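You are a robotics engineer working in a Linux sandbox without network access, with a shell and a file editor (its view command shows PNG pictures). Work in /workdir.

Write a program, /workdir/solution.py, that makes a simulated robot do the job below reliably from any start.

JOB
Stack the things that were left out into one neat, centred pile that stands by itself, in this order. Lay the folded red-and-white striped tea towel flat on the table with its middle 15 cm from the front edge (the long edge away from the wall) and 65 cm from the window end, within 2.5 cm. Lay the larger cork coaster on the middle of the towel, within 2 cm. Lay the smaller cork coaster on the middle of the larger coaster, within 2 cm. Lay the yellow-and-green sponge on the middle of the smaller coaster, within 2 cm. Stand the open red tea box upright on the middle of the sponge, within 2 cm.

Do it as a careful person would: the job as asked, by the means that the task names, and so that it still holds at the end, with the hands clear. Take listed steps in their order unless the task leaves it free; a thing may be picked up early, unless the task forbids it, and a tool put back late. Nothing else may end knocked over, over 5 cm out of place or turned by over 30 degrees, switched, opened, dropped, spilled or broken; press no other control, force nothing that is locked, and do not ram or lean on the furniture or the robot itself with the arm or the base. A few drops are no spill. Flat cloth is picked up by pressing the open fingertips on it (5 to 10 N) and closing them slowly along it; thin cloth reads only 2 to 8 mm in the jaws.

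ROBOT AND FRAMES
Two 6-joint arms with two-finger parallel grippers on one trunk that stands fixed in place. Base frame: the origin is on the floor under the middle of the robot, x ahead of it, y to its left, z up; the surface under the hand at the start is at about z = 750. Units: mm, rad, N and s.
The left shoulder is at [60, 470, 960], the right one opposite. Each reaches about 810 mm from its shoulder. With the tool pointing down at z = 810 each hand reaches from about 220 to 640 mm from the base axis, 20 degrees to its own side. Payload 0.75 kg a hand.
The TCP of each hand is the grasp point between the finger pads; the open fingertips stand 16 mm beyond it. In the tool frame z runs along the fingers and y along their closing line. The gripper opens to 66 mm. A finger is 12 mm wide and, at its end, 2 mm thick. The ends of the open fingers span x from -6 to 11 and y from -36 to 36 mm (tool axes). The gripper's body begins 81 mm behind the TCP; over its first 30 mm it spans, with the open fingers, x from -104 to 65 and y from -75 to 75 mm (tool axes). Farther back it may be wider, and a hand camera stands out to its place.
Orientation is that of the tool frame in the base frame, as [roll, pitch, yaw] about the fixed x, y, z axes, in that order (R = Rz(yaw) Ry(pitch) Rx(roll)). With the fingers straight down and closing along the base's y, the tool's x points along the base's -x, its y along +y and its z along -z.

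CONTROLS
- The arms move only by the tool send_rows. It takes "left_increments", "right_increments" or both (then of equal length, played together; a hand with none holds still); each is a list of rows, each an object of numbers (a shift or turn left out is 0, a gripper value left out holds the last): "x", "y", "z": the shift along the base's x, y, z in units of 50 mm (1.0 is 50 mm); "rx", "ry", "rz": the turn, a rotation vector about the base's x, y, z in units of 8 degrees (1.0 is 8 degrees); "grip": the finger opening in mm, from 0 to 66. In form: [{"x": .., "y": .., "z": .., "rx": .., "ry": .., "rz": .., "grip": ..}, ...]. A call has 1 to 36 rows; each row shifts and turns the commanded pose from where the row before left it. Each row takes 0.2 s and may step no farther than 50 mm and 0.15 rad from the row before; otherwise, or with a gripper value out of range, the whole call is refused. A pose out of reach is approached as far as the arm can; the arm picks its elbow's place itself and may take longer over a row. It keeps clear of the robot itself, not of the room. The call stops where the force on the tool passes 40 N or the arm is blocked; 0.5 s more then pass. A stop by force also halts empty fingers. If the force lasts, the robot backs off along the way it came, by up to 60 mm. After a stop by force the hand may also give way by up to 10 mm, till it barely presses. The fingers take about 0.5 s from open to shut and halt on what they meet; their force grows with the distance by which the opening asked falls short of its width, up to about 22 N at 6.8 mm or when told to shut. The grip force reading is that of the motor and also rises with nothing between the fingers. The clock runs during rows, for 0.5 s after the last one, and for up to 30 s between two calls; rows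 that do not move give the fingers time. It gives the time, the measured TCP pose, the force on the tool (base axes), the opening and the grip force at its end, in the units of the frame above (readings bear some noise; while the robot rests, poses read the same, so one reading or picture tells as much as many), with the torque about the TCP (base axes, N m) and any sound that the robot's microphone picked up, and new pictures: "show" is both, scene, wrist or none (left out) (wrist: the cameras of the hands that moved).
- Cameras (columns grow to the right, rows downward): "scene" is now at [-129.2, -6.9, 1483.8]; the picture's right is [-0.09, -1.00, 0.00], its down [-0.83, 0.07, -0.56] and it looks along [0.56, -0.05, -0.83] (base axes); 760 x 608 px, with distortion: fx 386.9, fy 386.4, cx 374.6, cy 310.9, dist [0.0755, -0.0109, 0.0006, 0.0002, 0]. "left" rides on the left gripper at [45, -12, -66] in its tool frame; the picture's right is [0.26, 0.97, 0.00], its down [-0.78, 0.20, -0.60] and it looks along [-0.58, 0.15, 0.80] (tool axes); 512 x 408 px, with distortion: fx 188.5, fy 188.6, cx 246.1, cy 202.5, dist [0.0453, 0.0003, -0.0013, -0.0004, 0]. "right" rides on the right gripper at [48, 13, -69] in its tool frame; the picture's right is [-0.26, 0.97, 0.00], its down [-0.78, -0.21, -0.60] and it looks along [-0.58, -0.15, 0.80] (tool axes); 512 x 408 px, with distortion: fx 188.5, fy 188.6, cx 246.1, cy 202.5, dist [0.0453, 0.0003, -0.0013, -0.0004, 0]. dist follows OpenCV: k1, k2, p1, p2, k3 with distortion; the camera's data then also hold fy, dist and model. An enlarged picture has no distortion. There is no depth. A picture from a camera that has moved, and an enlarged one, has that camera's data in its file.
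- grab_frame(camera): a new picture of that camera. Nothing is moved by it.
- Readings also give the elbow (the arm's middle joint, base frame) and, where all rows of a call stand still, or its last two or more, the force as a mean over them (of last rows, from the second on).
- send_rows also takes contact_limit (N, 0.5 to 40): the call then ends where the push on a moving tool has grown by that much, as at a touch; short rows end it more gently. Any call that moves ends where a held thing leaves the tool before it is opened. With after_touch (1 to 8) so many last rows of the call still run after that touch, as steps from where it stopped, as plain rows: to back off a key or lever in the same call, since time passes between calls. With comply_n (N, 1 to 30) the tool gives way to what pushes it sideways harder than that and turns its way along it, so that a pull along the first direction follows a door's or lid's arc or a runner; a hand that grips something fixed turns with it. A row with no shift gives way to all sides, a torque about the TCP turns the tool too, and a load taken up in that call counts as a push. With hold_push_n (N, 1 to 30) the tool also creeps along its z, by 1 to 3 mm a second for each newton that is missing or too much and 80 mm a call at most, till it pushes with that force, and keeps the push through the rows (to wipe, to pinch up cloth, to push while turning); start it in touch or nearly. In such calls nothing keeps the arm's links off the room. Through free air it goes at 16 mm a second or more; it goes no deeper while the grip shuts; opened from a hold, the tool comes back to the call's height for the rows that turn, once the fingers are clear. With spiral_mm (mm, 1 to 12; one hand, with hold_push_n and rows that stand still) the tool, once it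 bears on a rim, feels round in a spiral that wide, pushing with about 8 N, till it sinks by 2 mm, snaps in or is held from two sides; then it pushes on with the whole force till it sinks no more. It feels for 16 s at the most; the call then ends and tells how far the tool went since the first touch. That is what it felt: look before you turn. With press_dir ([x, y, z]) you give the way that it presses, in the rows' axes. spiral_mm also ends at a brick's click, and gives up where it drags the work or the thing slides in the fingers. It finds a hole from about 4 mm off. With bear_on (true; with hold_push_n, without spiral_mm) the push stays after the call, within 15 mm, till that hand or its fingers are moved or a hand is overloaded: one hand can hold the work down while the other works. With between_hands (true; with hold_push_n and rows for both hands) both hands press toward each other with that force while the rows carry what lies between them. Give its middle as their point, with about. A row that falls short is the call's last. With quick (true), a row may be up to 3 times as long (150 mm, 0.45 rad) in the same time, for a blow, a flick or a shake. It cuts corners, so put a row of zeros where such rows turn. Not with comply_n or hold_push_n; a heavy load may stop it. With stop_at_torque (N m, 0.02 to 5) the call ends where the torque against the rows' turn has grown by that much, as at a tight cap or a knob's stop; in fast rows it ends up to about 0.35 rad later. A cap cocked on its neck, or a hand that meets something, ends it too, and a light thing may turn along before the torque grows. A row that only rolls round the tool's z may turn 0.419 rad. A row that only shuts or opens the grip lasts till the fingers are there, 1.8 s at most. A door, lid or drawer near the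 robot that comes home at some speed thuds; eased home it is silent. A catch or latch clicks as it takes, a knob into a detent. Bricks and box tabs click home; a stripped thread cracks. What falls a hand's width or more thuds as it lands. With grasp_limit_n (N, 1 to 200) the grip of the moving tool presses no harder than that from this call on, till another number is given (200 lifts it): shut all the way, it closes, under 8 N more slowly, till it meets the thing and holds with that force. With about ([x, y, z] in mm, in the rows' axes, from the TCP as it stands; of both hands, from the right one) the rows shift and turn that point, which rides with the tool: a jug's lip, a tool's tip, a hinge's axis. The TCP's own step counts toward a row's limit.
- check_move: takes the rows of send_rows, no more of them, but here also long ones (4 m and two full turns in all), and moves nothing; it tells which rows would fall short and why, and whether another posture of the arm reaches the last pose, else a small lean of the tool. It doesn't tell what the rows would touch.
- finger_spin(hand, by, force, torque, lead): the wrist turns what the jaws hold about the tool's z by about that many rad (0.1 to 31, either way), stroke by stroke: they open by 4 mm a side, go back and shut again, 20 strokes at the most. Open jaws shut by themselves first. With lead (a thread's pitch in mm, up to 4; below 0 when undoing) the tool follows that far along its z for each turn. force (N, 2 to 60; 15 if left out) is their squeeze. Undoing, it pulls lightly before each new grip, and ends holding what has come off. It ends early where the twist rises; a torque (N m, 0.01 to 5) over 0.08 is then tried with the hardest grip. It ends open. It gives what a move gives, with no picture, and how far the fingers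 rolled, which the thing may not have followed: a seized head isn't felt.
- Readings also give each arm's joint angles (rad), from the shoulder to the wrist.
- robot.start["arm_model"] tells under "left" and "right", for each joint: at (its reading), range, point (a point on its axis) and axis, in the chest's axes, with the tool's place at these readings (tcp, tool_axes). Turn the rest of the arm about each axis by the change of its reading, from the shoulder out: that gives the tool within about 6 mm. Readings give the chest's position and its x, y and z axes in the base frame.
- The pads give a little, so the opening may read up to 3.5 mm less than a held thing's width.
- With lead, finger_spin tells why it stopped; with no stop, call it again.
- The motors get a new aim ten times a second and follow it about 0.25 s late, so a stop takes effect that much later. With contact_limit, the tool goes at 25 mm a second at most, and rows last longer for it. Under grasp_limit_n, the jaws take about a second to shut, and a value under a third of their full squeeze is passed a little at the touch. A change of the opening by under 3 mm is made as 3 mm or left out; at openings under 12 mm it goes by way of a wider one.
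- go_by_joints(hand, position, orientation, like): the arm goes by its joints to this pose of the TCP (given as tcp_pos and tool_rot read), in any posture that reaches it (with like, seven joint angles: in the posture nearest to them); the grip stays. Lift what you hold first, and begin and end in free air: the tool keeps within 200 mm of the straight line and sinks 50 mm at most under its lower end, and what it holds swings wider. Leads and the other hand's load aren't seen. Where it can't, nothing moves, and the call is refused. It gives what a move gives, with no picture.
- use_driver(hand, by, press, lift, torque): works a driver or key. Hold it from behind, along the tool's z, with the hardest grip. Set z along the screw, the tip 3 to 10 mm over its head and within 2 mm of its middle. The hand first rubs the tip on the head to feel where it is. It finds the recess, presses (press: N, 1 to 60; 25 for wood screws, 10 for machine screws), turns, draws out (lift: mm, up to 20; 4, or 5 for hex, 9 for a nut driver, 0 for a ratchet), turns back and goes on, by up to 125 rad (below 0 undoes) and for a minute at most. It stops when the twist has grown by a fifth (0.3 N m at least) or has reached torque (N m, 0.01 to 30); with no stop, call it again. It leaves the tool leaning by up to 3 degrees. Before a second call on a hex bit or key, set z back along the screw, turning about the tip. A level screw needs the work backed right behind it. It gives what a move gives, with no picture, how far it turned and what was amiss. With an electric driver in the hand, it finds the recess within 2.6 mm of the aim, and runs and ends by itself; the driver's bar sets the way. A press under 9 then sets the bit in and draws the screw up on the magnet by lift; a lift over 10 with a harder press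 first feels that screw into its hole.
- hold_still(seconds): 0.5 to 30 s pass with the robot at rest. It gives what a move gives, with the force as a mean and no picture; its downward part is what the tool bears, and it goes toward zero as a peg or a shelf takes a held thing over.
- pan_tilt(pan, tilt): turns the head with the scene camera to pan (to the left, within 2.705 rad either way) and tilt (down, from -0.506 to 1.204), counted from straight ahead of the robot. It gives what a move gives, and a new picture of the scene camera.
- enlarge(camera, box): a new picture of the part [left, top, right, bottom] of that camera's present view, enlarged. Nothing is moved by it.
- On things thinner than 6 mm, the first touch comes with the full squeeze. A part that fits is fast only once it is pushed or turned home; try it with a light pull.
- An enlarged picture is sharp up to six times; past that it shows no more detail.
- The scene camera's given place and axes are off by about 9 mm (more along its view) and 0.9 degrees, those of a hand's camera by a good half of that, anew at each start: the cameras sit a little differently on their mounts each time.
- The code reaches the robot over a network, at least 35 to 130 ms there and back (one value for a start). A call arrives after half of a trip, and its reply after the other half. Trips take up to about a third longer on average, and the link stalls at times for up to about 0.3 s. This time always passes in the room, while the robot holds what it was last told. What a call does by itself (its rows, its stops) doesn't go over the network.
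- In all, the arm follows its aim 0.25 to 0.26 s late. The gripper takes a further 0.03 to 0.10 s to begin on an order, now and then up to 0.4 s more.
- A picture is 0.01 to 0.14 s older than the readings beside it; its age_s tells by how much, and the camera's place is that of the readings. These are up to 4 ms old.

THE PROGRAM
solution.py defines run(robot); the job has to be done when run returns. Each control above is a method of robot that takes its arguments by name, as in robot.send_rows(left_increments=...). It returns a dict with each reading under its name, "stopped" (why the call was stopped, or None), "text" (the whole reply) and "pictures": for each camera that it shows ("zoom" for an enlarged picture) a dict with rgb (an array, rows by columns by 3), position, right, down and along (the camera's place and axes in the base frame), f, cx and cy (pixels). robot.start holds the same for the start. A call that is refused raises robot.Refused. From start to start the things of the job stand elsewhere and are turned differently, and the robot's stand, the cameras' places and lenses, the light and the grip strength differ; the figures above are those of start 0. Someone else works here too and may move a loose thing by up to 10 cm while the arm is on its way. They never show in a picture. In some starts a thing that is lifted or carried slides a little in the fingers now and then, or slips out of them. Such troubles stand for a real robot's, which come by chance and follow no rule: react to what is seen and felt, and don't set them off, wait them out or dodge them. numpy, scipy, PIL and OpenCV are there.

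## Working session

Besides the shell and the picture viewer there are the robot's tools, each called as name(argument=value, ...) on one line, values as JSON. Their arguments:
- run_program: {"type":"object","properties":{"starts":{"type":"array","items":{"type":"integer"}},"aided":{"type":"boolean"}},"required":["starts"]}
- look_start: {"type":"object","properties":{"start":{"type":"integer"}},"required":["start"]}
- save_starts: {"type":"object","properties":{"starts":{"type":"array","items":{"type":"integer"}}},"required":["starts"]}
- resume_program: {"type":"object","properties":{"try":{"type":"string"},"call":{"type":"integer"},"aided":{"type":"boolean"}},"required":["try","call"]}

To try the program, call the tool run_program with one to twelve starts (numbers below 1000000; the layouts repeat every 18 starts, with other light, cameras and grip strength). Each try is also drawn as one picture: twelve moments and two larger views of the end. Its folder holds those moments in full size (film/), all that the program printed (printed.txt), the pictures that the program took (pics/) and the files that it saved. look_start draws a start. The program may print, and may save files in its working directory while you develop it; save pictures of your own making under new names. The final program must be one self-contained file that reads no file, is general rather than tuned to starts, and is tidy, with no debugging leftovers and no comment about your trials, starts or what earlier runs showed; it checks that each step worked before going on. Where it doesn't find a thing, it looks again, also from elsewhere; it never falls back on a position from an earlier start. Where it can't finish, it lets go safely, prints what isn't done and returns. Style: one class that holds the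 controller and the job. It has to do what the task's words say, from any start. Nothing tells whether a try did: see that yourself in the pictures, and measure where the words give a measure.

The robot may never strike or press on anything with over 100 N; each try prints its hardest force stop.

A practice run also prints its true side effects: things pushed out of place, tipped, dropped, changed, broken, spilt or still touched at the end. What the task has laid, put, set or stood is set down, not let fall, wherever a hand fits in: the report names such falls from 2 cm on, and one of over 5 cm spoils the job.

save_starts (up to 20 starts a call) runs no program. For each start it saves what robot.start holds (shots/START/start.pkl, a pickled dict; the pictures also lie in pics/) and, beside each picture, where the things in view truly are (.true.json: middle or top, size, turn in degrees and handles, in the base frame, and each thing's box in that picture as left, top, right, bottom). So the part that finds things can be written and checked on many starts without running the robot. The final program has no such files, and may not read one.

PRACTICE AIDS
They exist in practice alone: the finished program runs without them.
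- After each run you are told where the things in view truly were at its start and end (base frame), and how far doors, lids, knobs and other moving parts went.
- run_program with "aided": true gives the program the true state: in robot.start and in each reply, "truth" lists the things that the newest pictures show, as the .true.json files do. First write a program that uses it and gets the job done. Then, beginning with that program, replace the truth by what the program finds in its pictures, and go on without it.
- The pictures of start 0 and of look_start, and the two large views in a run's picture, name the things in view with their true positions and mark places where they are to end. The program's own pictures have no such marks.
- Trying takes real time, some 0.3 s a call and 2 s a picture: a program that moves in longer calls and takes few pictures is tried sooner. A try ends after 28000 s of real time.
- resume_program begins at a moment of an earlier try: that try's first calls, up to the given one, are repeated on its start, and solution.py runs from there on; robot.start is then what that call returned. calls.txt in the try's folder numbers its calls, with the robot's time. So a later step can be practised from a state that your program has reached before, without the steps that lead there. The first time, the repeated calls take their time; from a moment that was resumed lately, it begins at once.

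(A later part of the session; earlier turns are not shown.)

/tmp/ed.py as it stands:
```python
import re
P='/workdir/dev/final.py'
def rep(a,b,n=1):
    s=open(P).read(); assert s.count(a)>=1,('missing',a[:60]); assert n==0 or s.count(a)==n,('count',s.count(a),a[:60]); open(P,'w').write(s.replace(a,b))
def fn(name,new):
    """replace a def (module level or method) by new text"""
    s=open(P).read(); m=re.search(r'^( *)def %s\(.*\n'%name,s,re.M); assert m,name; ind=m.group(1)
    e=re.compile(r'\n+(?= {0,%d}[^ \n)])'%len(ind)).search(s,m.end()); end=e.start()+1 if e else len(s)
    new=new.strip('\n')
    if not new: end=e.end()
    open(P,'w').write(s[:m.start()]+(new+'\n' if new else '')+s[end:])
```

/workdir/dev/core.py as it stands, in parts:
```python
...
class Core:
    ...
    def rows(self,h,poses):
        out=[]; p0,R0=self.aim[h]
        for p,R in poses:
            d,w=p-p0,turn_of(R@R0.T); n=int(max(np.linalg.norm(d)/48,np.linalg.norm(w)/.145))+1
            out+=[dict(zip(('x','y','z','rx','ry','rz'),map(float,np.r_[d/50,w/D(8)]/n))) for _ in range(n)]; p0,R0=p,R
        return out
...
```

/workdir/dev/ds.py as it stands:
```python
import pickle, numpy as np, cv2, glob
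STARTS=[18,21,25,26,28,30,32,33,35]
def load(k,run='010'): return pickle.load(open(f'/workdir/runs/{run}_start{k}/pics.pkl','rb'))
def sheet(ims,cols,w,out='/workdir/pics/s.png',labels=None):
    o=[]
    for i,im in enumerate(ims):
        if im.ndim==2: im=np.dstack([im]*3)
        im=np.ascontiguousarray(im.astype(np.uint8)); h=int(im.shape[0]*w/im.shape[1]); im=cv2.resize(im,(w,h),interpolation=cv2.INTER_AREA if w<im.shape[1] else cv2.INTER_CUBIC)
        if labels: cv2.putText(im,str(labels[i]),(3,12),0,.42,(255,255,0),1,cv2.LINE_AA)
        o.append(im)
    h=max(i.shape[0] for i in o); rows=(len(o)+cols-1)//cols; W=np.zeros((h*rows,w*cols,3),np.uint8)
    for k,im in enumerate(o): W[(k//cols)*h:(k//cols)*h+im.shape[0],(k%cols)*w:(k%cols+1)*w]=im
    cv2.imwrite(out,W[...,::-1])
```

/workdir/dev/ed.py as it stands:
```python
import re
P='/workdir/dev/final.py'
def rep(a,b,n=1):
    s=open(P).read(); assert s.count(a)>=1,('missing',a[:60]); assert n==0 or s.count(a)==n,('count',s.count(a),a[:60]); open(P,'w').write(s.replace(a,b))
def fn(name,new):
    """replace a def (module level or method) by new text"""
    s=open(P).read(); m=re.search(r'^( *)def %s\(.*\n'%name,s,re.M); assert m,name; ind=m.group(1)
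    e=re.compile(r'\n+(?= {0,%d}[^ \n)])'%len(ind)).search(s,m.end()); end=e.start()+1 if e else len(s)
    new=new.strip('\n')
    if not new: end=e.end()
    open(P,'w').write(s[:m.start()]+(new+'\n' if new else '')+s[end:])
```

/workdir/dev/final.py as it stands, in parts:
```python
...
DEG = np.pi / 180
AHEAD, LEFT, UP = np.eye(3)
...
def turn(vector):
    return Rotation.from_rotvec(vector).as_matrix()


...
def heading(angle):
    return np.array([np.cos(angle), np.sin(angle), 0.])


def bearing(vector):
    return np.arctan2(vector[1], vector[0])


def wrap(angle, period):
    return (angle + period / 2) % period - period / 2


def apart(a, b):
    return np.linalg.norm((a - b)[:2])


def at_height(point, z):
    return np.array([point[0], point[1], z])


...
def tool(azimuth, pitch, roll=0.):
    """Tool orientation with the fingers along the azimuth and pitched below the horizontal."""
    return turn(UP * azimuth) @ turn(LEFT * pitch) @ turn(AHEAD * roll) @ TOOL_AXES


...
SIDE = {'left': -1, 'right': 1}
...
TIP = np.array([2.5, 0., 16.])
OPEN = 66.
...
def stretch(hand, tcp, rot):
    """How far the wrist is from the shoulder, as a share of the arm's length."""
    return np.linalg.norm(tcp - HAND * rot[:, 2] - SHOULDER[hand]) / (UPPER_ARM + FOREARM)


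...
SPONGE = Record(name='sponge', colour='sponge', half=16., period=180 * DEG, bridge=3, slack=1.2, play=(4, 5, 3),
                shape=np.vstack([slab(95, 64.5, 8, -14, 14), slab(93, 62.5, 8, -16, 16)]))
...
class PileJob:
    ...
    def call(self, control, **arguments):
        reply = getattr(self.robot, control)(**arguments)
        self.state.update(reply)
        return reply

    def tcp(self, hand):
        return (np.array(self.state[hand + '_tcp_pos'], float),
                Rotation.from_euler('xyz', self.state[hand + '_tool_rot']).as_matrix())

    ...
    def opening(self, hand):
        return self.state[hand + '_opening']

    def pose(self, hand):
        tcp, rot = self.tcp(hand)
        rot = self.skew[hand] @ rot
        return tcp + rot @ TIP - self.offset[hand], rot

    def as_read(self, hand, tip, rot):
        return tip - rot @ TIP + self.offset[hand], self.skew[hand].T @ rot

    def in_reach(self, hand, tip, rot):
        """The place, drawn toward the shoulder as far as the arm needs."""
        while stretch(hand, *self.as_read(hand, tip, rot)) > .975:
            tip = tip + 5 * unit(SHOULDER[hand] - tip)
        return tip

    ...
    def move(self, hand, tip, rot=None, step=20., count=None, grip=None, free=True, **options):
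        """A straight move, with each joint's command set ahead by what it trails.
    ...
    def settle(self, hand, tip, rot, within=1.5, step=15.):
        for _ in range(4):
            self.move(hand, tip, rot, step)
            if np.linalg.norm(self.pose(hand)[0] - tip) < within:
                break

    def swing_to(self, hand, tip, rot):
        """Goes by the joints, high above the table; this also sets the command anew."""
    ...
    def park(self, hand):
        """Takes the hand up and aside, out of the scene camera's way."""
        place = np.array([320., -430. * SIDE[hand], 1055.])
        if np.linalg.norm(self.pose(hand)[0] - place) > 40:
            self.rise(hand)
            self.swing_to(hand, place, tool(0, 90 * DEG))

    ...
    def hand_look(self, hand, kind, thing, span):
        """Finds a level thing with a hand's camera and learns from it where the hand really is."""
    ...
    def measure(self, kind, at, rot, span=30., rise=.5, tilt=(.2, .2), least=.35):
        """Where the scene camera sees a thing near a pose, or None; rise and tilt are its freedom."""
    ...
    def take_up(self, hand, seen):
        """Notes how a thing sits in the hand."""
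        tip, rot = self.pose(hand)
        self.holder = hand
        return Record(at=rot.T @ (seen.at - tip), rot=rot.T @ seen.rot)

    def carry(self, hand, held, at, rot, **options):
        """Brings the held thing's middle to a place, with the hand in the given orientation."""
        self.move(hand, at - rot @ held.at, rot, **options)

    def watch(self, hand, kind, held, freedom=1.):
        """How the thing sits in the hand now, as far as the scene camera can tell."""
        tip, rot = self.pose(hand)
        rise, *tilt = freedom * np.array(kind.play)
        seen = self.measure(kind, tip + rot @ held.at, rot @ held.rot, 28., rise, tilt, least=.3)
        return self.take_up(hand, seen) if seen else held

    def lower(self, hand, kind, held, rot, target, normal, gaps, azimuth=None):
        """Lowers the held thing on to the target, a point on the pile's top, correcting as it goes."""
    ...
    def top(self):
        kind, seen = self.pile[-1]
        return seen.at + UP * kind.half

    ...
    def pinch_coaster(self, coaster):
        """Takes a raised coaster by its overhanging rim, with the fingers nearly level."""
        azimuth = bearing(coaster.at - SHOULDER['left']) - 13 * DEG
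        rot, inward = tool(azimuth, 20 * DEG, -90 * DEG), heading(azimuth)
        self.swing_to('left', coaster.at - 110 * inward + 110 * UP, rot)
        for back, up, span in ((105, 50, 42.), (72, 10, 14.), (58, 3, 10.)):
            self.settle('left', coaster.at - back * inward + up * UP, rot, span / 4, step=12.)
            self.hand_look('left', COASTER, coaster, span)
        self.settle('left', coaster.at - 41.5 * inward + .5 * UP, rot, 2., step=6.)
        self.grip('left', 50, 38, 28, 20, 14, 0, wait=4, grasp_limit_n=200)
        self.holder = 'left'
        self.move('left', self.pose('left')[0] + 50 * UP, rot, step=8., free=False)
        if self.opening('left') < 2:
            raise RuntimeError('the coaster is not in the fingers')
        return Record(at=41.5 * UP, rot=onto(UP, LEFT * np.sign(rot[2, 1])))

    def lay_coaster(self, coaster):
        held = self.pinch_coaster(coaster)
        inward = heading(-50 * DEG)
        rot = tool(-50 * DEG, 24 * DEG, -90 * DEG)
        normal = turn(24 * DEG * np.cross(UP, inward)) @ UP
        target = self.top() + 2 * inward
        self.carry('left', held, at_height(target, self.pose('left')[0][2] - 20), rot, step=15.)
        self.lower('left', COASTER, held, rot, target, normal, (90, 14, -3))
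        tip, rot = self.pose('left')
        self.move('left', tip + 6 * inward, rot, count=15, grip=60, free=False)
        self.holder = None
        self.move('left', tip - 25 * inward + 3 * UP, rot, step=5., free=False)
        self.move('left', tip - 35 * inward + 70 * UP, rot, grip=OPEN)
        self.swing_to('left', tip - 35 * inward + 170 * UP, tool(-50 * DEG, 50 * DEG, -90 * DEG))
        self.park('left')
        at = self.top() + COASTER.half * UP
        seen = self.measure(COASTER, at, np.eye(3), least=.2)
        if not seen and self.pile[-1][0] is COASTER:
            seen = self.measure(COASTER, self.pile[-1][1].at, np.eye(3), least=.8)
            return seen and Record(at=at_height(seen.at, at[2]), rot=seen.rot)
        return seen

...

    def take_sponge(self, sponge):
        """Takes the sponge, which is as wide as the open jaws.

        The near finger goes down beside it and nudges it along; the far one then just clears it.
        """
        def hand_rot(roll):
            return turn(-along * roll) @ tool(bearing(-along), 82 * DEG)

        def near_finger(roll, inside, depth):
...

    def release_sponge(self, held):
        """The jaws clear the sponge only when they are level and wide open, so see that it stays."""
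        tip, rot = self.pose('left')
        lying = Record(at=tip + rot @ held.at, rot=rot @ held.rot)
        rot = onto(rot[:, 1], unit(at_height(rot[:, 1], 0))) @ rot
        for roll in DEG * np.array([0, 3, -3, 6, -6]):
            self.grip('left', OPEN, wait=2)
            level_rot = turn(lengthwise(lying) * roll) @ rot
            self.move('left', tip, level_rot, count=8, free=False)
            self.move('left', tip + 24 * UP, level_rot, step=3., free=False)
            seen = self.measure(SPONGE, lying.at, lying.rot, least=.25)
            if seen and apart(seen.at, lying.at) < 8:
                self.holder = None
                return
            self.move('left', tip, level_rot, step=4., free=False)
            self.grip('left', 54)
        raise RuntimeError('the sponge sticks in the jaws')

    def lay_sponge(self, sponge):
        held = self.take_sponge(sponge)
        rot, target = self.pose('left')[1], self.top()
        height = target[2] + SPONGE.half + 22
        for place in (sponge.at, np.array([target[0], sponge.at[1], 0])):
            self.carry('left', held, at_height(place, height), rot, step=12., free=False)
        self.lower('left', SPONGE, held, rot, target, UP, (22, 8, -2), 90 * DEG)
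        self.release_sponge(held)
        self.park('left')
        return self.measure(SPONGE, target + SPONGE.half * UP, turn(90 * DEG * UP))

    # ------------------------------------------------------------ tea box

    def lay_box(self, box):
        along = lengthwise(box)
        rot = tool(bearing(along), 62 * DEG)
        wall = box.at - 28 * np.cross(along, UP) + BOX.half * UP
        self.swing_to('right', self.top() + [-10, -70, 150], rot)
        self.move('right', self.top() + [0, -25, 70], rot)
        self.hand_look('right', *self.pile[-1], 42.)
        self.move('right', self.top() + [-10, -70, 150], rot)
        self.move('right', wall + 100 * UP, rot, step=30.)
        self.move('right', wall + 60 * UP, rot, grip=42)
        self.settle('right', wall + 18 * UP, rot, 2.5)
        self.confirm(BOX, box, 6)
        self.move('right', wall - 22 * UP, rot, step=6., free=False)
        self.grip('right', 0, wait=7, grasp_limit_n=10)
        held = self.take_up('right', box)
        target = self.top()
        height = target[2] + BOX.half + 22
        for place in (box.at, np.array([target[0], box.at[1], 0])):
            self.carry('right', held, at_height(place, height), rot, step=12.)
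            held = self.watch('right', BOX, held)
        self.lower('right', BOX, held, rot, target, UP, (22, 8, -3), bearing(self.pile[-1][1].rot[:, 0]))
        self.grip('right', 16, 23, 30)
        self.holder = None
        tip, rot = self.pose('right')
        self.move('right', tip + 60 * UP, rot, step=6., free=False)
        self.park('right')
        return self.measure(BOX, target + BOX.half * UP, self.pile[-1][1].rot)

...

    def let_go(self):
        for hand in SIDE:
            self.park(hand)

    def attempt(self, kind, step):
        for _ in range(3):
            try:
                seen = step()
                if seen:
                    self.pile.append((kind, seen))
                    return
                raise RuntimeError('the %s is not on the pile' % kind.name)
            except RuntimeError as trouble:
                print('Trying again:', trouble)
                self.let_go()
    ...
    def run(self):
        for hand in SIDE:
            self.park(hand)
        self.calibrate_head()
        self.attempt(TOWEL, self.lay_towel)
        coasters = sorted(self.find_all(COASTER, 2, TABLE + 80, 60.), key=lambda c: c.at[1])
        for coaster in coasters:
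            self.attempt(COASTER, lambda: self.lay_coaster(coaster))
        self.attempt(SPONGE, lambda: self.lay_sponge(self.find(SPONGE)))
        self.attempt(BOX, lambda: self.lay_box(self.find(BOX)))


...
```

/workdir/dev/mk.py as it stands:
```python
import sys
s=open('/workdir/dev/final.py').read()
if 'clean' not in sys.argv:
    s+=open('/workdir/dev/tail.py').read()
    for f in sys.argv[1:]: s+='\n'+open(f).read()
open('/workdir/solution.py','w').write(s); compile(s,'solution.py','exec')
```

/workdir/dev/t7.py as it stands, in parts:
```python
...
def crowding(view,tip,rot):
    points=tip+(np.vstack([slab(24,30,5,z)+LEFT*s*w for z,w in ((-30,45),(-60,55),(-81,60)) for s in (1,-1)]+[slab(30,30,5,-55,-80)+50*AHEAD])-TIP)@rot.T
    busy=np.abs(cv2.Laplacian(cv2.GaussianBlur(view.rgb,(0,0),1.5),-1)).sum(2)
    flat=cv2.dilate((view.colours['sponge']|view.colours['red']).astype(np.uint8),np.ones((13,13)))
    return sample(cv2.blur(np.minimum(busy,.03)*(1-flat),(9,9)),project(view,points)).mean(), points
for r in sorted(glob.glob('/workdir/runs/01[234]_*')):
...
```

```bash
cd /workdir && sed -n 285,530p dev/final.py
```

```text
            weighted = slope.T * gap / 2 / allowed**2 / (1 + ((offset - slope @ step) / width)**2)**2
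            step = np.linalg.solve(weighted @ slope + np.diag(prior), weighted @ offset + pull)
        at, rot = at + step[:3], turn(step[3:]) @ rot
    matched = np.sum(np.abs(offset - slope @ step) < allowed)
    return Record(at=at, rot=rot, support=matched / np.sum(seen | found), share=matched / len(seen))


def locate(view, kind, places, rots, spread, twist, count=1):
    """Fits of a thing, best first, begun from those of the poses that its colour fills best."""
    middle = places.mean(0)
    size = int(kind.bridge * scale_at(view, middle)) | 1
    mask = cv2.morphologyEx(view.colours[kind.colour].astype(np.float32), cv2.MORPH_CLOSE, np.ones((size, size)))
    hopeful = np.where(view.blind > 0, .4, mask).astype(np.float32)
    scores = []
    for rot in rots:
        rim = outline(view, middle + kind.shape @ rot.T, 12.)[0] - middle
        core, inner, outer = (sample(hopeful, project(view, places[:, None] + k * rim), .4).mean(1)
                              for k in (.5, .85, 1.15))
        scores.append(core / 2 + inner - outer)
    best, scores, fits = np.argmax(scores, 0), np.max(scores, 0), []
    while len(fits) < count and scores.max() > .35:
        i = scores.argmax()
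        fits.append(fit(view, mask, [kind.shape], places[i], rots[best[i]], spread, twist, kind.slack))
        scores[np.linalg.norm(places - places[i], axis=1) < 70] = 0
    return sorted(fits, key=lambda found: -found.share)


def level(view):
    """The turn of the camera that makes the room's straight edges run along the base's axes."""
    ends = cv2.createLineSegmentDetector().detect(cv2.cvtColor(view.raw, cv2.COLOR_RGB2GRAY))[0].reshape(-1, 4)
    length = np.linalg.norm(ends[:, :2] - ends[:, 2:], axis=1)
    ends, length = ends[length > 25], length[length > 25]
    planes = np.cross(rays(view, ends[:, :2]), rays(view, ends[:, 2:]))
    planes /= np.linalg.norm(planes, axis=1, keepdims=True)
    fix = np.zeros(3)
    for width in DEG * np.array([1.5, 1.5, 1, 1, .6, .6, .4, .4]):
        normals = planes @ turn(fix).T
        axes = np.eye(3)[np.abs(normals).argmin(1)]
        miss, slope = (normals * axes).sum(1), np.cross(normals, axes)
        weighted = slope.T * (np.minimum(length, 150) / 30)**2 / (1 + (miss / width)**2)**2
        fix = fix - np.linalg.solve(weighted @ slope + np.eye(3), weighted @ miss + fix)
    return turn(fix)


def table_edge(view, origin, outward, far, half_length):
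    """The first long straight edge where the light top ends: a point on it and its normal."""
    steps, along = np.arange(0, far, 1.5), np.linspace(-half_length, half_length, 61)
    slants = [turn(UP * angle) @ outward for angle in np.arange(-7, 7.1, .5) * DEG]
    wide = int(np.ceil(1.2 / scale_at(view, origin)))
    shade, drops = np.ascontiguousarray(view.rgb[..., 2]), []
    for normal in slants:
        pixels = project(view, origin + steps[:, None] * normal + along[:, None, None] * np.cross(UP, normal))
        values = np.ma.masked_array(sample(shade, pixels), sample(view.blind, pixels, 1) > 0)
        drop = values[:, :-2 * wide] - values[:, 2 * wide:]
        drops.append(np.ma.median(drop, 0).filled(0) * (drop.count(0) > 15))
    drops = np.array(drops)
    strong = np.flatnonzero(drops.max(0) > .18)
    if not len(strong):
        raise RuntimeError("the table's edge is not to be seen")
    first = max(strong[0] - 14, 0)
    drops = drops[:, first:strong[0] + 30]
    slant = drops.max(1).argmax()
    profile = np.r_[drops[slant], 0]
    step = np.argmax((profile[:-1] > .2 * profile.max()) & (profile[:-1] > profile[1:]))
    return Record(at=origin + steps[first + step + wide] * slants[slant], normal=slants[slant])


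# ---------------------------------------------------------------- controller and job

class PileJob:
    """Drives the two soft arms and builds the pile.

    All places are kept as the scene camera sees them. Hand poses are those of the middle between
    the fingertips; offset and skew tell how a hand's readings differ from that, as last seen.
    """

    def __init__(self, robot):
        self.robot = robot
        self.state = dict(robot.start)
        self.aim = {hand: self.tcp(hand) for hand in SIDE}
        self.trim = {hand: np.zeros((2, 6)) for hand in SIDE}
        self.skew = {hand: np.eye(3) for hand in SIDE}
        self.offset = {hand: np.zeros(3) for hand in SIDE}
        self.mount = {hand: Record(share=0.) for hand in SIDE}
        self.head_turn, self.head_shift = np.eye(3), np.zeros(3)
        self.scene = self.goal = self.holder = None
        self.pile = []

    # ------------------------------------------------------------ moving

    def call(self, control, **arguments):
        reply = getattr(self.robot, control)(**arguments)
        self.state.update(reply)
        return reply

    def tcp(self, hand):
        return (np.array(self.state[hand + '_tcp_pos'], float),
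                Rotation.from_euler('xyz', self.state[hand + '_tool_rot']).as_matrix())

    def joints(self, hand):
        return np.delete(self.state[hand + '_joint angles'], 2)

    def opening(self, hand):
        return self.state[hand + '_opening']

    def pose(self, hand):
        tcp, rot = self.tcp(hand)
        rot = self.skew[hand] @ rot
        return tcp + rot @ TIP - self.offset[hand], rot

    def as_read(self, hand, tip, rot):
        return tip - rot @ TIP + self.offset[hand], self.skew[hand].T @ rot

    def in_reach(self, hand, tip, rot):
        """The place, drawn toward the shoulder as far as the arm needs."""
        while stretch(hand, *self.as_read(hand, tip, rot)) > .975:
            tip = tip + 5 * unit(SHOULDER[hand] - tip)
        return tip

    def play(self, hand, rows, **options):
        for i in range(0, len(rows), 36):
            stopped = self.call('send_rows', **{hand + '_increments': rows[i:i + 36]}, **options)['stopped']
            if stopped:
                self.aim[hand] = self.tcp(hand)
                raise RuntimeError('the %s arm was stopped (%s)' % (hand, stopped))

    def move(self, hand, tip, rot=None, step=20., count=None, grip=None, free=True, **options):
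        """A straight move, with each joint's command set ahead by what it trails.

        A free move, which touches nothing, also trims the model of these lags.
        """
        end, end_rot = self.as_read(hand, tip, self.pose(hand)[1] if rot is None else rot)
        start, start_rot = self.tcp(hand)
        swing = turn_of(end_rot @ start_rot.T)
        count = count or int(max(np.linalg.norm(end - start) / step, np.linalg.norm(swing) / .1)) + 1
        q = mark = joints_for(hand, start, start_rot, self.joints(hand)[3])
        lag, way, commands = joints_for(hand, *self.aim[hand], q[3]) - q, np.zeros(6), []
        for share in np.arange(1, count + 1) / count:
            ahead = joints_for(hand, start + (end - start) * share, turn(swing * share) @ start_rot, q[3])
            moved = np.abs(ahead - mark) > .06 * DEG
            way, mark = np.where(moved, np.sign(ahead - mark), way), np.where(moved, ahead, mark)
            new_lag = np.select([way > 0, way < 0], list(friction_lags(hand, ahead) + self.trim[hand]), lag)
            if not commands and np.abs(new_lag - lag).max() > .8 * DEG:
                commands.append(pose_at(hand, q + new_lag))
            q, lag = ahead, new_lag
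            commands.append(pose_at(hand, q + lag))
        rows = []
        for (here, here_rot), (there, there_rot) in zip([self.aim[hand]] + commands, commands):
            rows += rows_for(there - here, turn_of(there_rot @ here_rot.T), 48.)
        if grip is not None:
            for row, width in zip(rows, np.linspace(self.opening(hand), grip, len(rows) + 1)[1:]):
                row['grip'] = float(np.clip(width, 0, OPEN))
        self.play(hand, rows + [{}], **options)
        self.aim[hand] = commands[-1]
        if free:
            miss = q - joints_for(hand, *self.tcp(hand), q[3])
            miss[[3, 5]] *= abs(np.sin(q[4]))
            self.trim[hand] = np.clip(self.trim[hand] + .8 * miss * [way > 0, way < 0], -.8 * DEG, .8 * DEG)

    def settle(self, hand, tip, rot, within=1.5, step=15.):
        for _ in range(4):
            self.move(hand, tip, rot, step)
            if np.linalg.norm(self.pose(hand)[0] - tip) < within:
                break

    def swing_to(self, hand, tip, rot):
        """Goes by the joints, high above the table; this also sets the command anew."""
        if np.linalg.norm(turn_of(rot @ self.pose(hand)[1].T)) > 30 * DEG:
            self.skew[hand], self.offset[hand] = np.eye(3), np.zeros(3)
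        q = joints_for(hand, *self.as_read(hand, tip, rot))
        q = q + np.where(q > self.joints(hand), *friction_lags(hand, q))
        tcp, rot = pose_at(hand, q)
        reply = self.call('go_by_joints', hand=hand, position=tcp.tolist(), like=np.insert(q, 2, 0).tolist(),
                          orientation=Rotation.from_matrix(rot).as_euler('xyz').tolist())
        self.aim[hand] = self.tcp(hand) if reply['stopped'] else (tcp, rot)
        if reply['stopped']:
            raise RuntimeError('the %s arm was stopped (%s)' % (hand, reply['stopped']))

    def grip(self, hand, *widths, wait=3, **options):
        self.play(hand, [{'grip': float(width)} for width in widths] + [{}] * wait, **options)

    def lift_off(self, hand):
        """Lifts a pressing hand, whose command has crept, and sets the command anew.

        The soft arm unloads along a line that slants away from the shoulder.
        """
        start = self.pose(hand)[0]
        slant = UP + .35 * heading(bearing(start - SHOULDER[hand]))
        self.play(hand, rows_for(35 * slant, np.zeros(3), 7.))
        for _ in range(4):
            if self.pose(hand)[0][2] < start[2] + 40:
                self.play(hand, rows_for(35 * UP, np.zeros(3), 10.))
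        tip, rot = self.pose(hand)
        self.swing_to(hand, self.in_reach(hand, tip + 50 * UP, rot), rot)

    def rise(self, hand, height=950.):
        tip, rot = self.pose(hand)
        if tip[2] < height - 30:
            self.move(hand, self.in_reach(hand, at_height(tip, height), rot), step=25., free=False)

    def park(self, hand):
        """Takes the hand up and aside, out of the scene camera's way."""
        place = np.array([320., -430. * SIDE[hand], 1055.])
        if np.linalg.norm(self.pose(hand)[0] - place) > 40:
            self.rise(hand)
            self.swing_to(hand, place, tool(0, 90 * DEG))

    # ------------------------------------------------------------ looking

    def scene_view(self, picture):
        view = make_view(picture)
        view.position, view.axes = view.position + self.head_shift, self.head_turn @ view.axes
        for hand in SIDE:
            tip, rot = self.pose(hand)
            for part in fingers(self.opening(hand), 90) + HAND_PARTS:
                blank_out(view, tip + (part - TIP) @ rot.T, 5 * scale_at(view, tip))
        return view

    def survey(self):
        self.scene = self.scene_view(self.call('grab_frame', camera='scene')['pictures']['scene'])

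    def close_up(self, point, radius=150.):
        height, width = self.scene.blind.shape
        half = max(radius * scale_at(self.scene, point), width / 12) * np.array([1, height / width])
        middle = np.clip(project(self.scene, point), half, [width, height] - half)
        box = np.r_[middle - half, middle + half].astype(int).tolist()
        return self.scene_view(self.call('enlarge', camera='scene', box=box)['pictures']['zoom'])

    def hand_view(self, hand):
        """A picture of a hand's camera, whose place on the hand is found from the fingers in it."""
        view = make_view(self.call('grab_frame', camera=hand)['pictures'][hand])
        tcp, rot = self.tcp(hand)
        view.position, view.axes = rot.T @ (view.position - tcp), rot.T @ view.axes
        if self.mount[hand].share < .6:
            seen = Record(at=np.zeros(3))
            for _ in range(2):
                seen = fit(view, view.colours['finger'].astype(np.float32), fingers(self.opening(hand), 30),
                           seen.at, np.eye(3), 6., .3, .5, gap=1.)
            self.mount[hand] = max(seen, self.mount[hand], key=lambda found: found.share)
        mount = self.mount[hand]
        view.position, view.axes = mount.rot.T @ (view.position - mount.at), mount.rot.T @ view.axes
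        for finger in fingers(self.opening(hand), 60):
            blank_out(view, finger, 3 if mount.share > .45 else 12)
        tip, rot = self.pose(hand)
        view.position, view.axes = tip + rot @ (view.position - TIP), rot @ view.axes
        return view
```

View /workdir/start0/pics/000_scene.png

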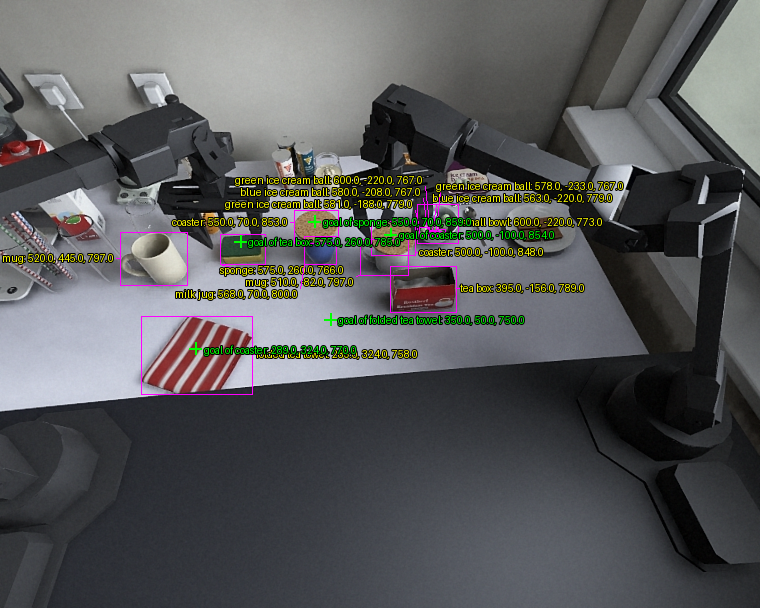

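```bash
cd /workdir && sed -n 530,562p dev/final.py; sed -i 's/project(view,points))/project(view,points)[None])/' dev/t7.py; python3 dev/t7.py; cat runs/015_start7/log.txt | grep -E '##|STOP' | cut -c1-220
```

```text
        return view

    def hand_look(self, hand, kind, thing, span):
        """Finds a level thing with a hand's camera and learns from it where the hand really is."""
        view = self.hand_view(hand)
        places = grid(thing.at, [span, span, span / 2], span / 7)
        fits = locate(view, kind, places, [thing.rot], 15., [3., 3., 6.])
        if not fits or fits[0].support < .6 or fits[0].share < .3:
            raise RuntimeError('the %s is not where it was' % kind.name)
        seen, (tip, rot) = fits[0], self.pose(hand)
        fix = thing.rot @ seen.rot.T if kind.period else onto(seen.rot[:, 2], UP)
        self.skew[hand] = fix @ self.skew[hand]
        self.offset[hand] = self.offset[hand] + self.pose(hand)[0] - thing.at - fix @ (tip - seen.at)
        view.position, view.axes = thing.at + fix @ (view.position - seen.at), fix @ view.axes
        return view

    def measure(self, kind, at, rot, span=30., rise=.5, tilt=(.2, .2), least=.35):
        """Where the scene camera sees a thing near a pose, or None; rise and tilt are its freedom."""
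        view = self.close_up(at)
        for under, seen in self.pile:
            if under is kind and seen.at[2] < at[2] - 2:
                blank_out(view, seen.at + kind.shape @ seen.rot.T, 3)
        rots = [turn(UP * angle) @ rot for angle in DEG * np.array([0, -10, 10] if kind.period else [0])]
        fits = locate(view, kind, grid(at, [span, span, 0], 4.), rots, [20., 20., rise], [*tilt, 10.])
        return fits[0] if fits and fits[0].share > least else None

    def confirm(self, kind, seen, within):
        """Looks once more at a thing, as someone may have moved it."""
        again = self.measure(kind, seen.at, seen.rot, least=.25)
        if not again or apart(again.at, seen.at) > within:
            raise RuntimeError('the %s is not where it was' % kind.name)
        return again

start0 [375. 260.] 10.1 (48) 1.7 (55)
start13 [347. 293.] 10.6 (23) 2.3 (80)
start15 [258. 227.] 4.2 (83) 2.5 (51)
start6 [314. 308.] 12.9 (-5) 1.4 (96)
start9 [281. 247.] 6.3 (57) 2.0 (50)
start1 [267. 289.] 10.7 (24) 1.5 (93)
start10 [347. 310.] 9.5 (11) 2.3 (86)
start11 [399. 202.] 7.8 (80) 8.8 (-2)
start12 [341. 196.] 5.1 (90) 8.4 (-16)
start2 [304. 256.] 6.9 (45) 2.1 (48)
start3 [366. 193.] 6.0 (78) 10.6 (-4)
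start4 [359. 296.] 10.2 (17) 2.2 (85)
start5 [345. 218.] 9.3 (90) 6.3 (5)
start7 [343. 177.] 4.5 (73) 9.7 (-32)
start8 [218. 344.] 9.4 (34) 2.0 (135)
## s 30 depth 20 close 44 before [593.0, 177.0, 766.0] yaw 90 tilt 0
## in [593.0, 177.0, 766.0] yaw 90 tilt 0
## closed 43.9 1.4 [593.0, 179.0, 767.0] yaw 91 tilt 15
## up 43.9 1.1 [588.0, 181.0, 794.0] yaw 176 tilt 28
## down [592.0, 179.0, 766.0] yaw 90 tilt 23
## left [591.0, 179.0, 766.0] yaw 89 tilt 0
## s 30 depth 20 close 38 before [591.0, 179.0, 766.0] yaw 89 tilt 0
## in [591.0, 179.0, 766.0] yaw 89 tilt 0
## closed 36.9 2.8 [590.0, 180.0, 767.0] yaw -179 tilt 1
## up 36.9 2.5 [590.0, 179.0, 808.0] yaw -178 tilt 3
## down [589.0, 180.0, 767.0] yaw -179 tilt 2
## left [590.0, 179.0, 766.0] yaw 89 tilt 0
## s 33 depth 24 close 42 before [590.0, 179.0, 766.0] yaw 89 tilt 0
## in [590.0, 179.0, 766.0] yaw 89 tilt 0
## closed 40.6 2.5 [591.0, 177.0, 768.0] yaw 179 tilt 21
## up 40.6 2.6 [589.0, 178.0, 811.0] yaw 178 tilt 20
## down [590.0, 177.0, 768.0] yaw 178 tilt 25
## left [590.0, 177.0, 766.0] yaw 177 tilt 27
## s 26 depth 20 close 32 before [590.0, 177.0, 766.0] yaw 177 tilt 27
## in [590.0, 177.0, 766.0] yaw 177 tilt 27
## closed 32.0 1.5 [592.0, 174.0, 767.0] yaw 178 tilt 0
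## up 31.7 0.0 [569.0, 178.0, 785.0] yaw 157 tilt 44
## down [572.0, 179.0, 774.0] yaw 156 tilt 19
## left [618.0, 156.0, 766.0] yaw 177 tilt 8
## s 30 depth 14 close 40 before [618.0, 156.0, 766.0] yaw 177 tilt 8
## in [618.0, 156.0, 766.0] yaw 177 tilt 8
## closed 40.3 1.9 [617.0, 155.0, 766.0] yaw 89 tilt 19
## up 39.5 0.0 [593.0, 157.0, 783.0] yaw 89 tilt 37
## down [596.0, 156.0, 775.0] yaw 86 tilt 21
## left [589.0, 154.0, 784.0] yaw 97 tilt 36
## s 30 depth 24 close 48 before [594.0, 159.0, 783.0] yaw 106 tilt 50
```

```bash
cd /workdir && for s in 1 8; do grep -n -B4 -A6 'STOP' runs/014_start$s/log.txt | cut -c1-330 | head -24; echo; done; grep -h STOP runs/*/log.txt | cut -c1-90 | sort | uniq -c; python3 -c "
import pickle,glob
s=pickle.load(open(glob.glob('shots/*/start.pkl')[0],'rb'))
print([ (j['range']) for j in s['arm_model']['left']['joints']] if 'joints' in s['arm_model']['left'] else s['arm_model']['left'])"
```

```text
91- #85 move l [522.2 285.5 782.4] [0.2 -0.4 -0.7] F [-14. 5. 3.] op 66.0 0.0 [21 29 104 5 26 -68]
92- #86 move l [526.9 284.6 775.3] [-0.3 -1.4 0.6] F [-16. 4. 2.] op 66.0 0.0 [18 36 91 12 45 -75]
93- #87 move l [528.8 284.9 765.6] [0.6 -1.1 -0.1] F [-12. 4. 4.] op 66.0 0.1 [18 37 91 12 44 -75]
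94- v29 look sponge off [-2.5 4.2 2.7] skew [2.3 1.2 -5.3] sup 1.00 sh 0.87 mount 0.67 [3.2 -1.1 -9.2]
95: STOP stopped in row 4 (left hand): the held thing left the tool; the commanded pose is now the measured one | t: 125.1
96-left_tcp_pos: [526.1, 291.3, 784.7]
97-left_tool_rot: [3.048, 0.201, 1.656]
98-left_wrist_force: [3.1, -0.7, -0.7]
99-left_mean force: [-9.44, 2.39, 3.81]
100-left_moment: [0.1, 0.16, -0.06]
101-left_opening: 54.1

87- #80 move l [470.8 333.4 782.5] [0.1 0.4 -0.6] F [-14. 5. 3.] op 66.0 0.1 [17 23 116 4 25 -79]
88- #81 move l [475.1 334. 773.5] [-0.8 1. -1.2] F [-16. 4. 4.] op 66.0 0.0 [15 29 104 8 43 -82]
89- #82 move l [475.5 333.6 765.5] [-1.5 0.5 -0.2] F [-12. 4. 6.] op 66.0 0.0 [15 31 103 8 43 -82]
90- v28 look sponge off [-4.9 9.8 0. ] skew [-1.9 -0.8 2.1] sup 1.00 sh 0.86 mount 0.69 [-2.3 -5.3 6.3]
91: STOP stopped in row 4 (left hand): the held thing left the tool; the commanded pose is now the measured one | t: 123.3
92-left_tcp_pos: [472.5, 342.0, 780.6]
93-left_tool_rot: [3.109, 0.098, 1.543]
94-left_wrist_force: [-6.7, 1.8, 0.5]
95-left_mean force: [-12.96, 4.28, 5.74]
96-left_moment: [-0.14, -0.4, 0.07]
97-left_opening: 53.2

      3  STOP stopped in row 4 (left hand): the held thing left the tool; the commanded pose is no
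      1  STOP stopped in row 5 (left hand): the held thing left the tool; the commanded pose is no
{'at': [0.69237, 0.0658, 0.0, 1.56521, 0.00035, 1.52158, 0.68993], 'range': [[-3.05433, 3.05433], [-1.81514, 1.22173], [0.0, 0.0], [0.03491, 3.10669], [-3.05433, 3.05433], [-1.8326, 2.19911], [-3.05433, 3.05433]], 'point': [[60.0, 470.0, -48.0], [60.0, 470.0, 0.0], [60.0, 470.0, 0.0], [120.9, 419.5, 295.4], [274.6, 292.0, 283.4], [351.4, 228.3, 277.4], [350.5, 229.0, 172.7]], 'axis': [[0.0, 0.0, -1.0], [0.6384, 0.7697, 0.0], [0.0, 0.0, 0.0], [0.6384, 0.7697, 0.0], [-0.7683, 0.6373, 0.06], [0.6384, 0.7697, -0.0004], [0.0086, -0.0067, 0.9999]], 'slides': [False, False, False, False, False, False, False], 'tcp': [349.7, 229.6, 77.7], 'tool_axes': [[-1.0, 0.0017, 0.0079], [0.0018, 1.0, 0.0067], [-0.0079, 0.0067, -0.9999]]}
```

```bash
cd /workdir && cp dev/final.py dev/final_v1.py && cat > /tmp/e1.py <<'EOF'
import sys; sys.path.insert(0,'/workdir/dev')
from ed import *
rep("""        self.scene = self.goal = self.holder = None
        self.pile = []
""","""        self.scene = self.goal = self.holder = None
        self.pile, self.stands, self.trail = [], [], []
""")
fn('play','''
    def holds(self, hand):
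        return self.opening(hand) > 1.5 and self.state[hand + '_grasp_force'] > 1

    def check_hold(self, hand):
        if self.holder == hand and not self.holds(hand):
            raise RuntimeError('the %s hand has lost its hold' % hand)

    def play(self, hand, rows, **options):
        """Plays rows; False where they ended early because the hold on a thing changed."""
        for i in range(0, len(rows), 36):
            stopped = self.call('send_rows', **{hand + '_increments': rows[i:i + 36]}, **options)['stopped']
            if stopped:
                self.aim[hand] = self.tcp(hand)
                if 'left the tool' not in stopped:
                    raise RuntimeError('the %s arm was stopped (%s)' % (hand, stopped))
                return False
        return True
''')
rep("""    def move(self, hand, tip, rot=None, step=20., count=None, grip=None, free=True, **options):""",
"""    def move(self, hand, tip, rot, step=20., count=None, grip=None, free=True):""")
rep("""        end, end_rot = self.as_read(hand, tip, self.pose(hand)[1] if rot is None else rot)
""","""        if self.holder == hand:
            self.trail.append(self.pose(hand))
        end, end_rot = self.as_read(hand, tip, rot)
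""")
rep("""        self.play(hand, rows + [{}], **options)
        self.aim[hand] = commands[-1]
        if free:
""","""        if not self.play(hand, rows + [{}]):
            self.check_hold(hand)
            return self.move(hand, tip, rot, step, count, grip, free)
        self.aim[hand] = commands[-1]
        self.check_hold(hand)
        if free:
""")
rep("""            self.move(hand, self.in_reach(hand, at_height(tip, height), rot), step=25., free=False)""",
"""            self.move(hand, self.in_reach(hand, at_height(tip, height), rot), rot, step=25., free=False)""")
fn('grip','''
    def grip(self, hand, *widths, wait=3, **options):
        if not self.play(hand, [{'grip': float(width)} for width in widths] + [{}] * wait, **options):
            self.play(hand, [{'grip': float(widths[-1])}] + [{}] * wait, **options)
''')
fn('take_up','''
    def take_hold(self, hand):
        self.holder, self.trail = hand, []
        self.check_hold(hand)

    def in_hand(self, hand, seen):
        """How a thing sits in the hand."""
        tip, rot = self.pose(hand)
        return Record(at=rot.T @ (seen.at - tip), rot=rot.T @ seen.rot)
''')
rep("return self.take_up(hand, seen) if seen else held","return self.in_hand(hand, seen) if seen else held")
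rep("""        self.holder = 'left'
        self.move('left', self.pose('left')[0] + 50 * UP, rot, step=8., free=False)
        if self.opening('left') < 2:
            raise RuntimeError('the coaster is not in the fingers')
""","""        self.take_hold('left')
        self.move('left', self.pose('left')[0] + 50 * UP, rot, step=8., free=False)
""")
rep("""        self.swing_to('left', coaster.at - 110 * inward + 110 * UP, rot)
""","""        self.swing_to('left', coaster.at - 110 * inward + 110 * UP, rot)
        self.grip('left', OPEN)
""")
rep("target = self.top() + 2 * inward","target = self.top() - inward")
rep("""        self.move('left', tip + 6 * inward, rot, count=15, grip=60, free=False)
        self.holder = None
""","""        self.holder = None
        self.move('left', tip + 6 * inward, rot, count=15, grip=60, free=False)
""")
fn('take_sponge','''
    def best_corner(self, sponge):
        """A top corner of the sponge and the tool's orientation for it.

        Best is one that faces the robot and the pile, within reach and clear of the coasters' stands.
        """
        options = []
        for signs in np.array([[1, 1, 0], [1, -1, 0], [-1, 1, 0], [-1, -1, 0]]):
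            corner = sponge.at + sponge.rot @ (signs * [48, 33, 0]) + SPONGE.half * UP
            inward = heading(bearing(-sponge.rot @ signs))
            crowded = any(apart(corner, stand) < 130 for stand in self.stands)
            for pitch in (76, 64, 52):
                rot = tool(bearing(inward), pitch * DEG)
                far = stretch('left', corner + 26 * inward + 50 * UP - rot @ TIP, rot) > .97
                options.append((pitch + inward @ [40, 12, 0] - 200 * crowded - 400 * far, corner, inward, rot))
        return max(options, key=lambda option: option[0])[1:]

    def take_sponge(self, sponge):
        """Pinches the sponge across a corner, as it is as wide as the open jaws."""
        corner, inward, rot = self.best_corner(sponge)
        self.swing_to('left', self.in_reach('left', corner + 150 * UP, rot), rot)
        self.grip('left', OPEN)
        for up, span in ((50, 42.), (12, 14.)):
            self.settle('left', corner + 20 * inward + up * UP, rot, span / 4)
            self.hand_look('left', SPONGE, sponge, span)
        self.settle('left', corner + 20 * inward - 24 * UP, rot, 2., step=6.)
        self.move('left', corner + 26 * inward - 24 * UP, rot, step=4., free=False)
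        self.grip('left', 44)
        self.take_hold('left')
        return self.in_hand('left', sponge)
''')
fn('release_sponge','')
fn('lay_sponge','''
    def lay_sponge(self, sponge):
        """Lays the sponge along the table, turned so that the hand ends on its own side of the pile."""
        held = self.take_sponge(sponge)
        rot, target = self.pose('left')[1], self.top()
        azimuth = bearing(rot[:, 2])
        spin = wrap(azimuth - bearing(sponge.rot[:, 0]), 180 * DEG) - 90 * DEG - azimuth
        spin = wrap(azimuth + spin + 90 * DEG, 180 * DEG) - 90 * DEG - azimuth
        height = target[2] + SPONGE.half + 22
        for place, share in ((sponge.at, 0), ([target[0], sponge.at[1]], .5)):
            self.carry('left', held, at_height(place, height), turn(UP * spin * share) @ rot, step=12., free=False)
        self.lower('left', SPONGE, held, turn(UP * spin) @ rot, target, UP, (22, 8, -2), 90 * DEG)
        self.holder = None
        self.grip('left', 52, 60, OPEN)
        tip, rot = self.pose('left')
        outward = -heading(bearing(rot[:, 2]))
        self.move('left', tip + 12 * outward + 3 * UP, rot, step=4., free=False)
        self.move('left', tip + 18 * outward + 45 * UP, rot, step=8., free=False)
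        self.park('left')
        return self.measure(SPONGE, target + SPONGE.half * UP, turn(90 * DEG * UP))
''')
rep("""        spin = wrap(azimuth - bearing(sponge.rot[:, 0]), 180 * DEG) - 90 * DEG - azimuth
        spin = wrap(azimuth + spin + 90 * DEG, 180 * DEG) - 90 * DEG - azimuth
""","""        spin = wrap(azimuth - bearing(sponge.rot[:, 0]), 180 * DEG) - 90 * DEG - azimuth
""")
rep("""        held = self.take_up('right', box)
""","""        self.take_hold('right')
        held = self.in_hand('right', box)
""")
rep("""        self.grip('right', 16, 23, 30)
        self.holder = None
""","""        self.holder = None
        self.grip('right', 16, 23, 30)
""")
fn('let_go','''
    def let_go(self):
        """Puts back what a hand still holds, the way it came, and takes the hands away."""
        holder, self.holder = self.holder, None
        if holder and self.holds(holder):
            for tip, rot in reversed(self.trail):
                self.move(holder, tip, rot, step=10., free=False)
            self.grip(holder, min(self.opening(holder) + 25, OPEN))
        for hand in SIDE:
            tip, rot = self.pose(hand)
            if tip[2] < 920:
                self.move(hand, self.in_reach(hand, tip - 45 * rot[:, 2], rot), rot, step=8., free=False)
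            self.park(hand)
''')
rep("""        for coaster in coasters:
""","""        self.stands = [coaster.at for coaster in coasters]
        for coaster in coasters:
""")
EOF
python3 /tmp/e1.py && python3 - <<'EOF'
import sys; sys.path.insert(0,'/workdir/dev')
from final import *
for yaw in (90,-90,80,100,0,45):
  for az in (45,-45):
    az2=(az+wrap(yaw-90,180))*DEG
    spin = wrap(az2 - yaw*DEG, 180 * DEG) - 90 * DEG - az2
    print(yaw,round(az2/DEG),round(spin/DEG),'final az',round((az2+spin)/DEG),'final yaw',round(yaw+spin/DEG))
EOF
python3 dev/mk.py
```

```text
90 45 -180 final az -135 final yaw -90
90 -45 0 final az -45 final yaw 90
-90 45 -180 final az -135 final yaw -270
-90 -45 0 final az -45 final yaw -90
80 35 -170 final az -135 final yaw -90
80 -55 10 final az -45 final yaw 90
100 55 -190 final az -135 final yaw -90
100 -35 -10 final az -45 final yaw 90
0 -45 -90 final az -135 final yaw -90
0 -135 90 final az -45 final yaw 90
45 0 -135 final az -135 final yaw -90
45 -90 45 final az -45 final yaw 90
```

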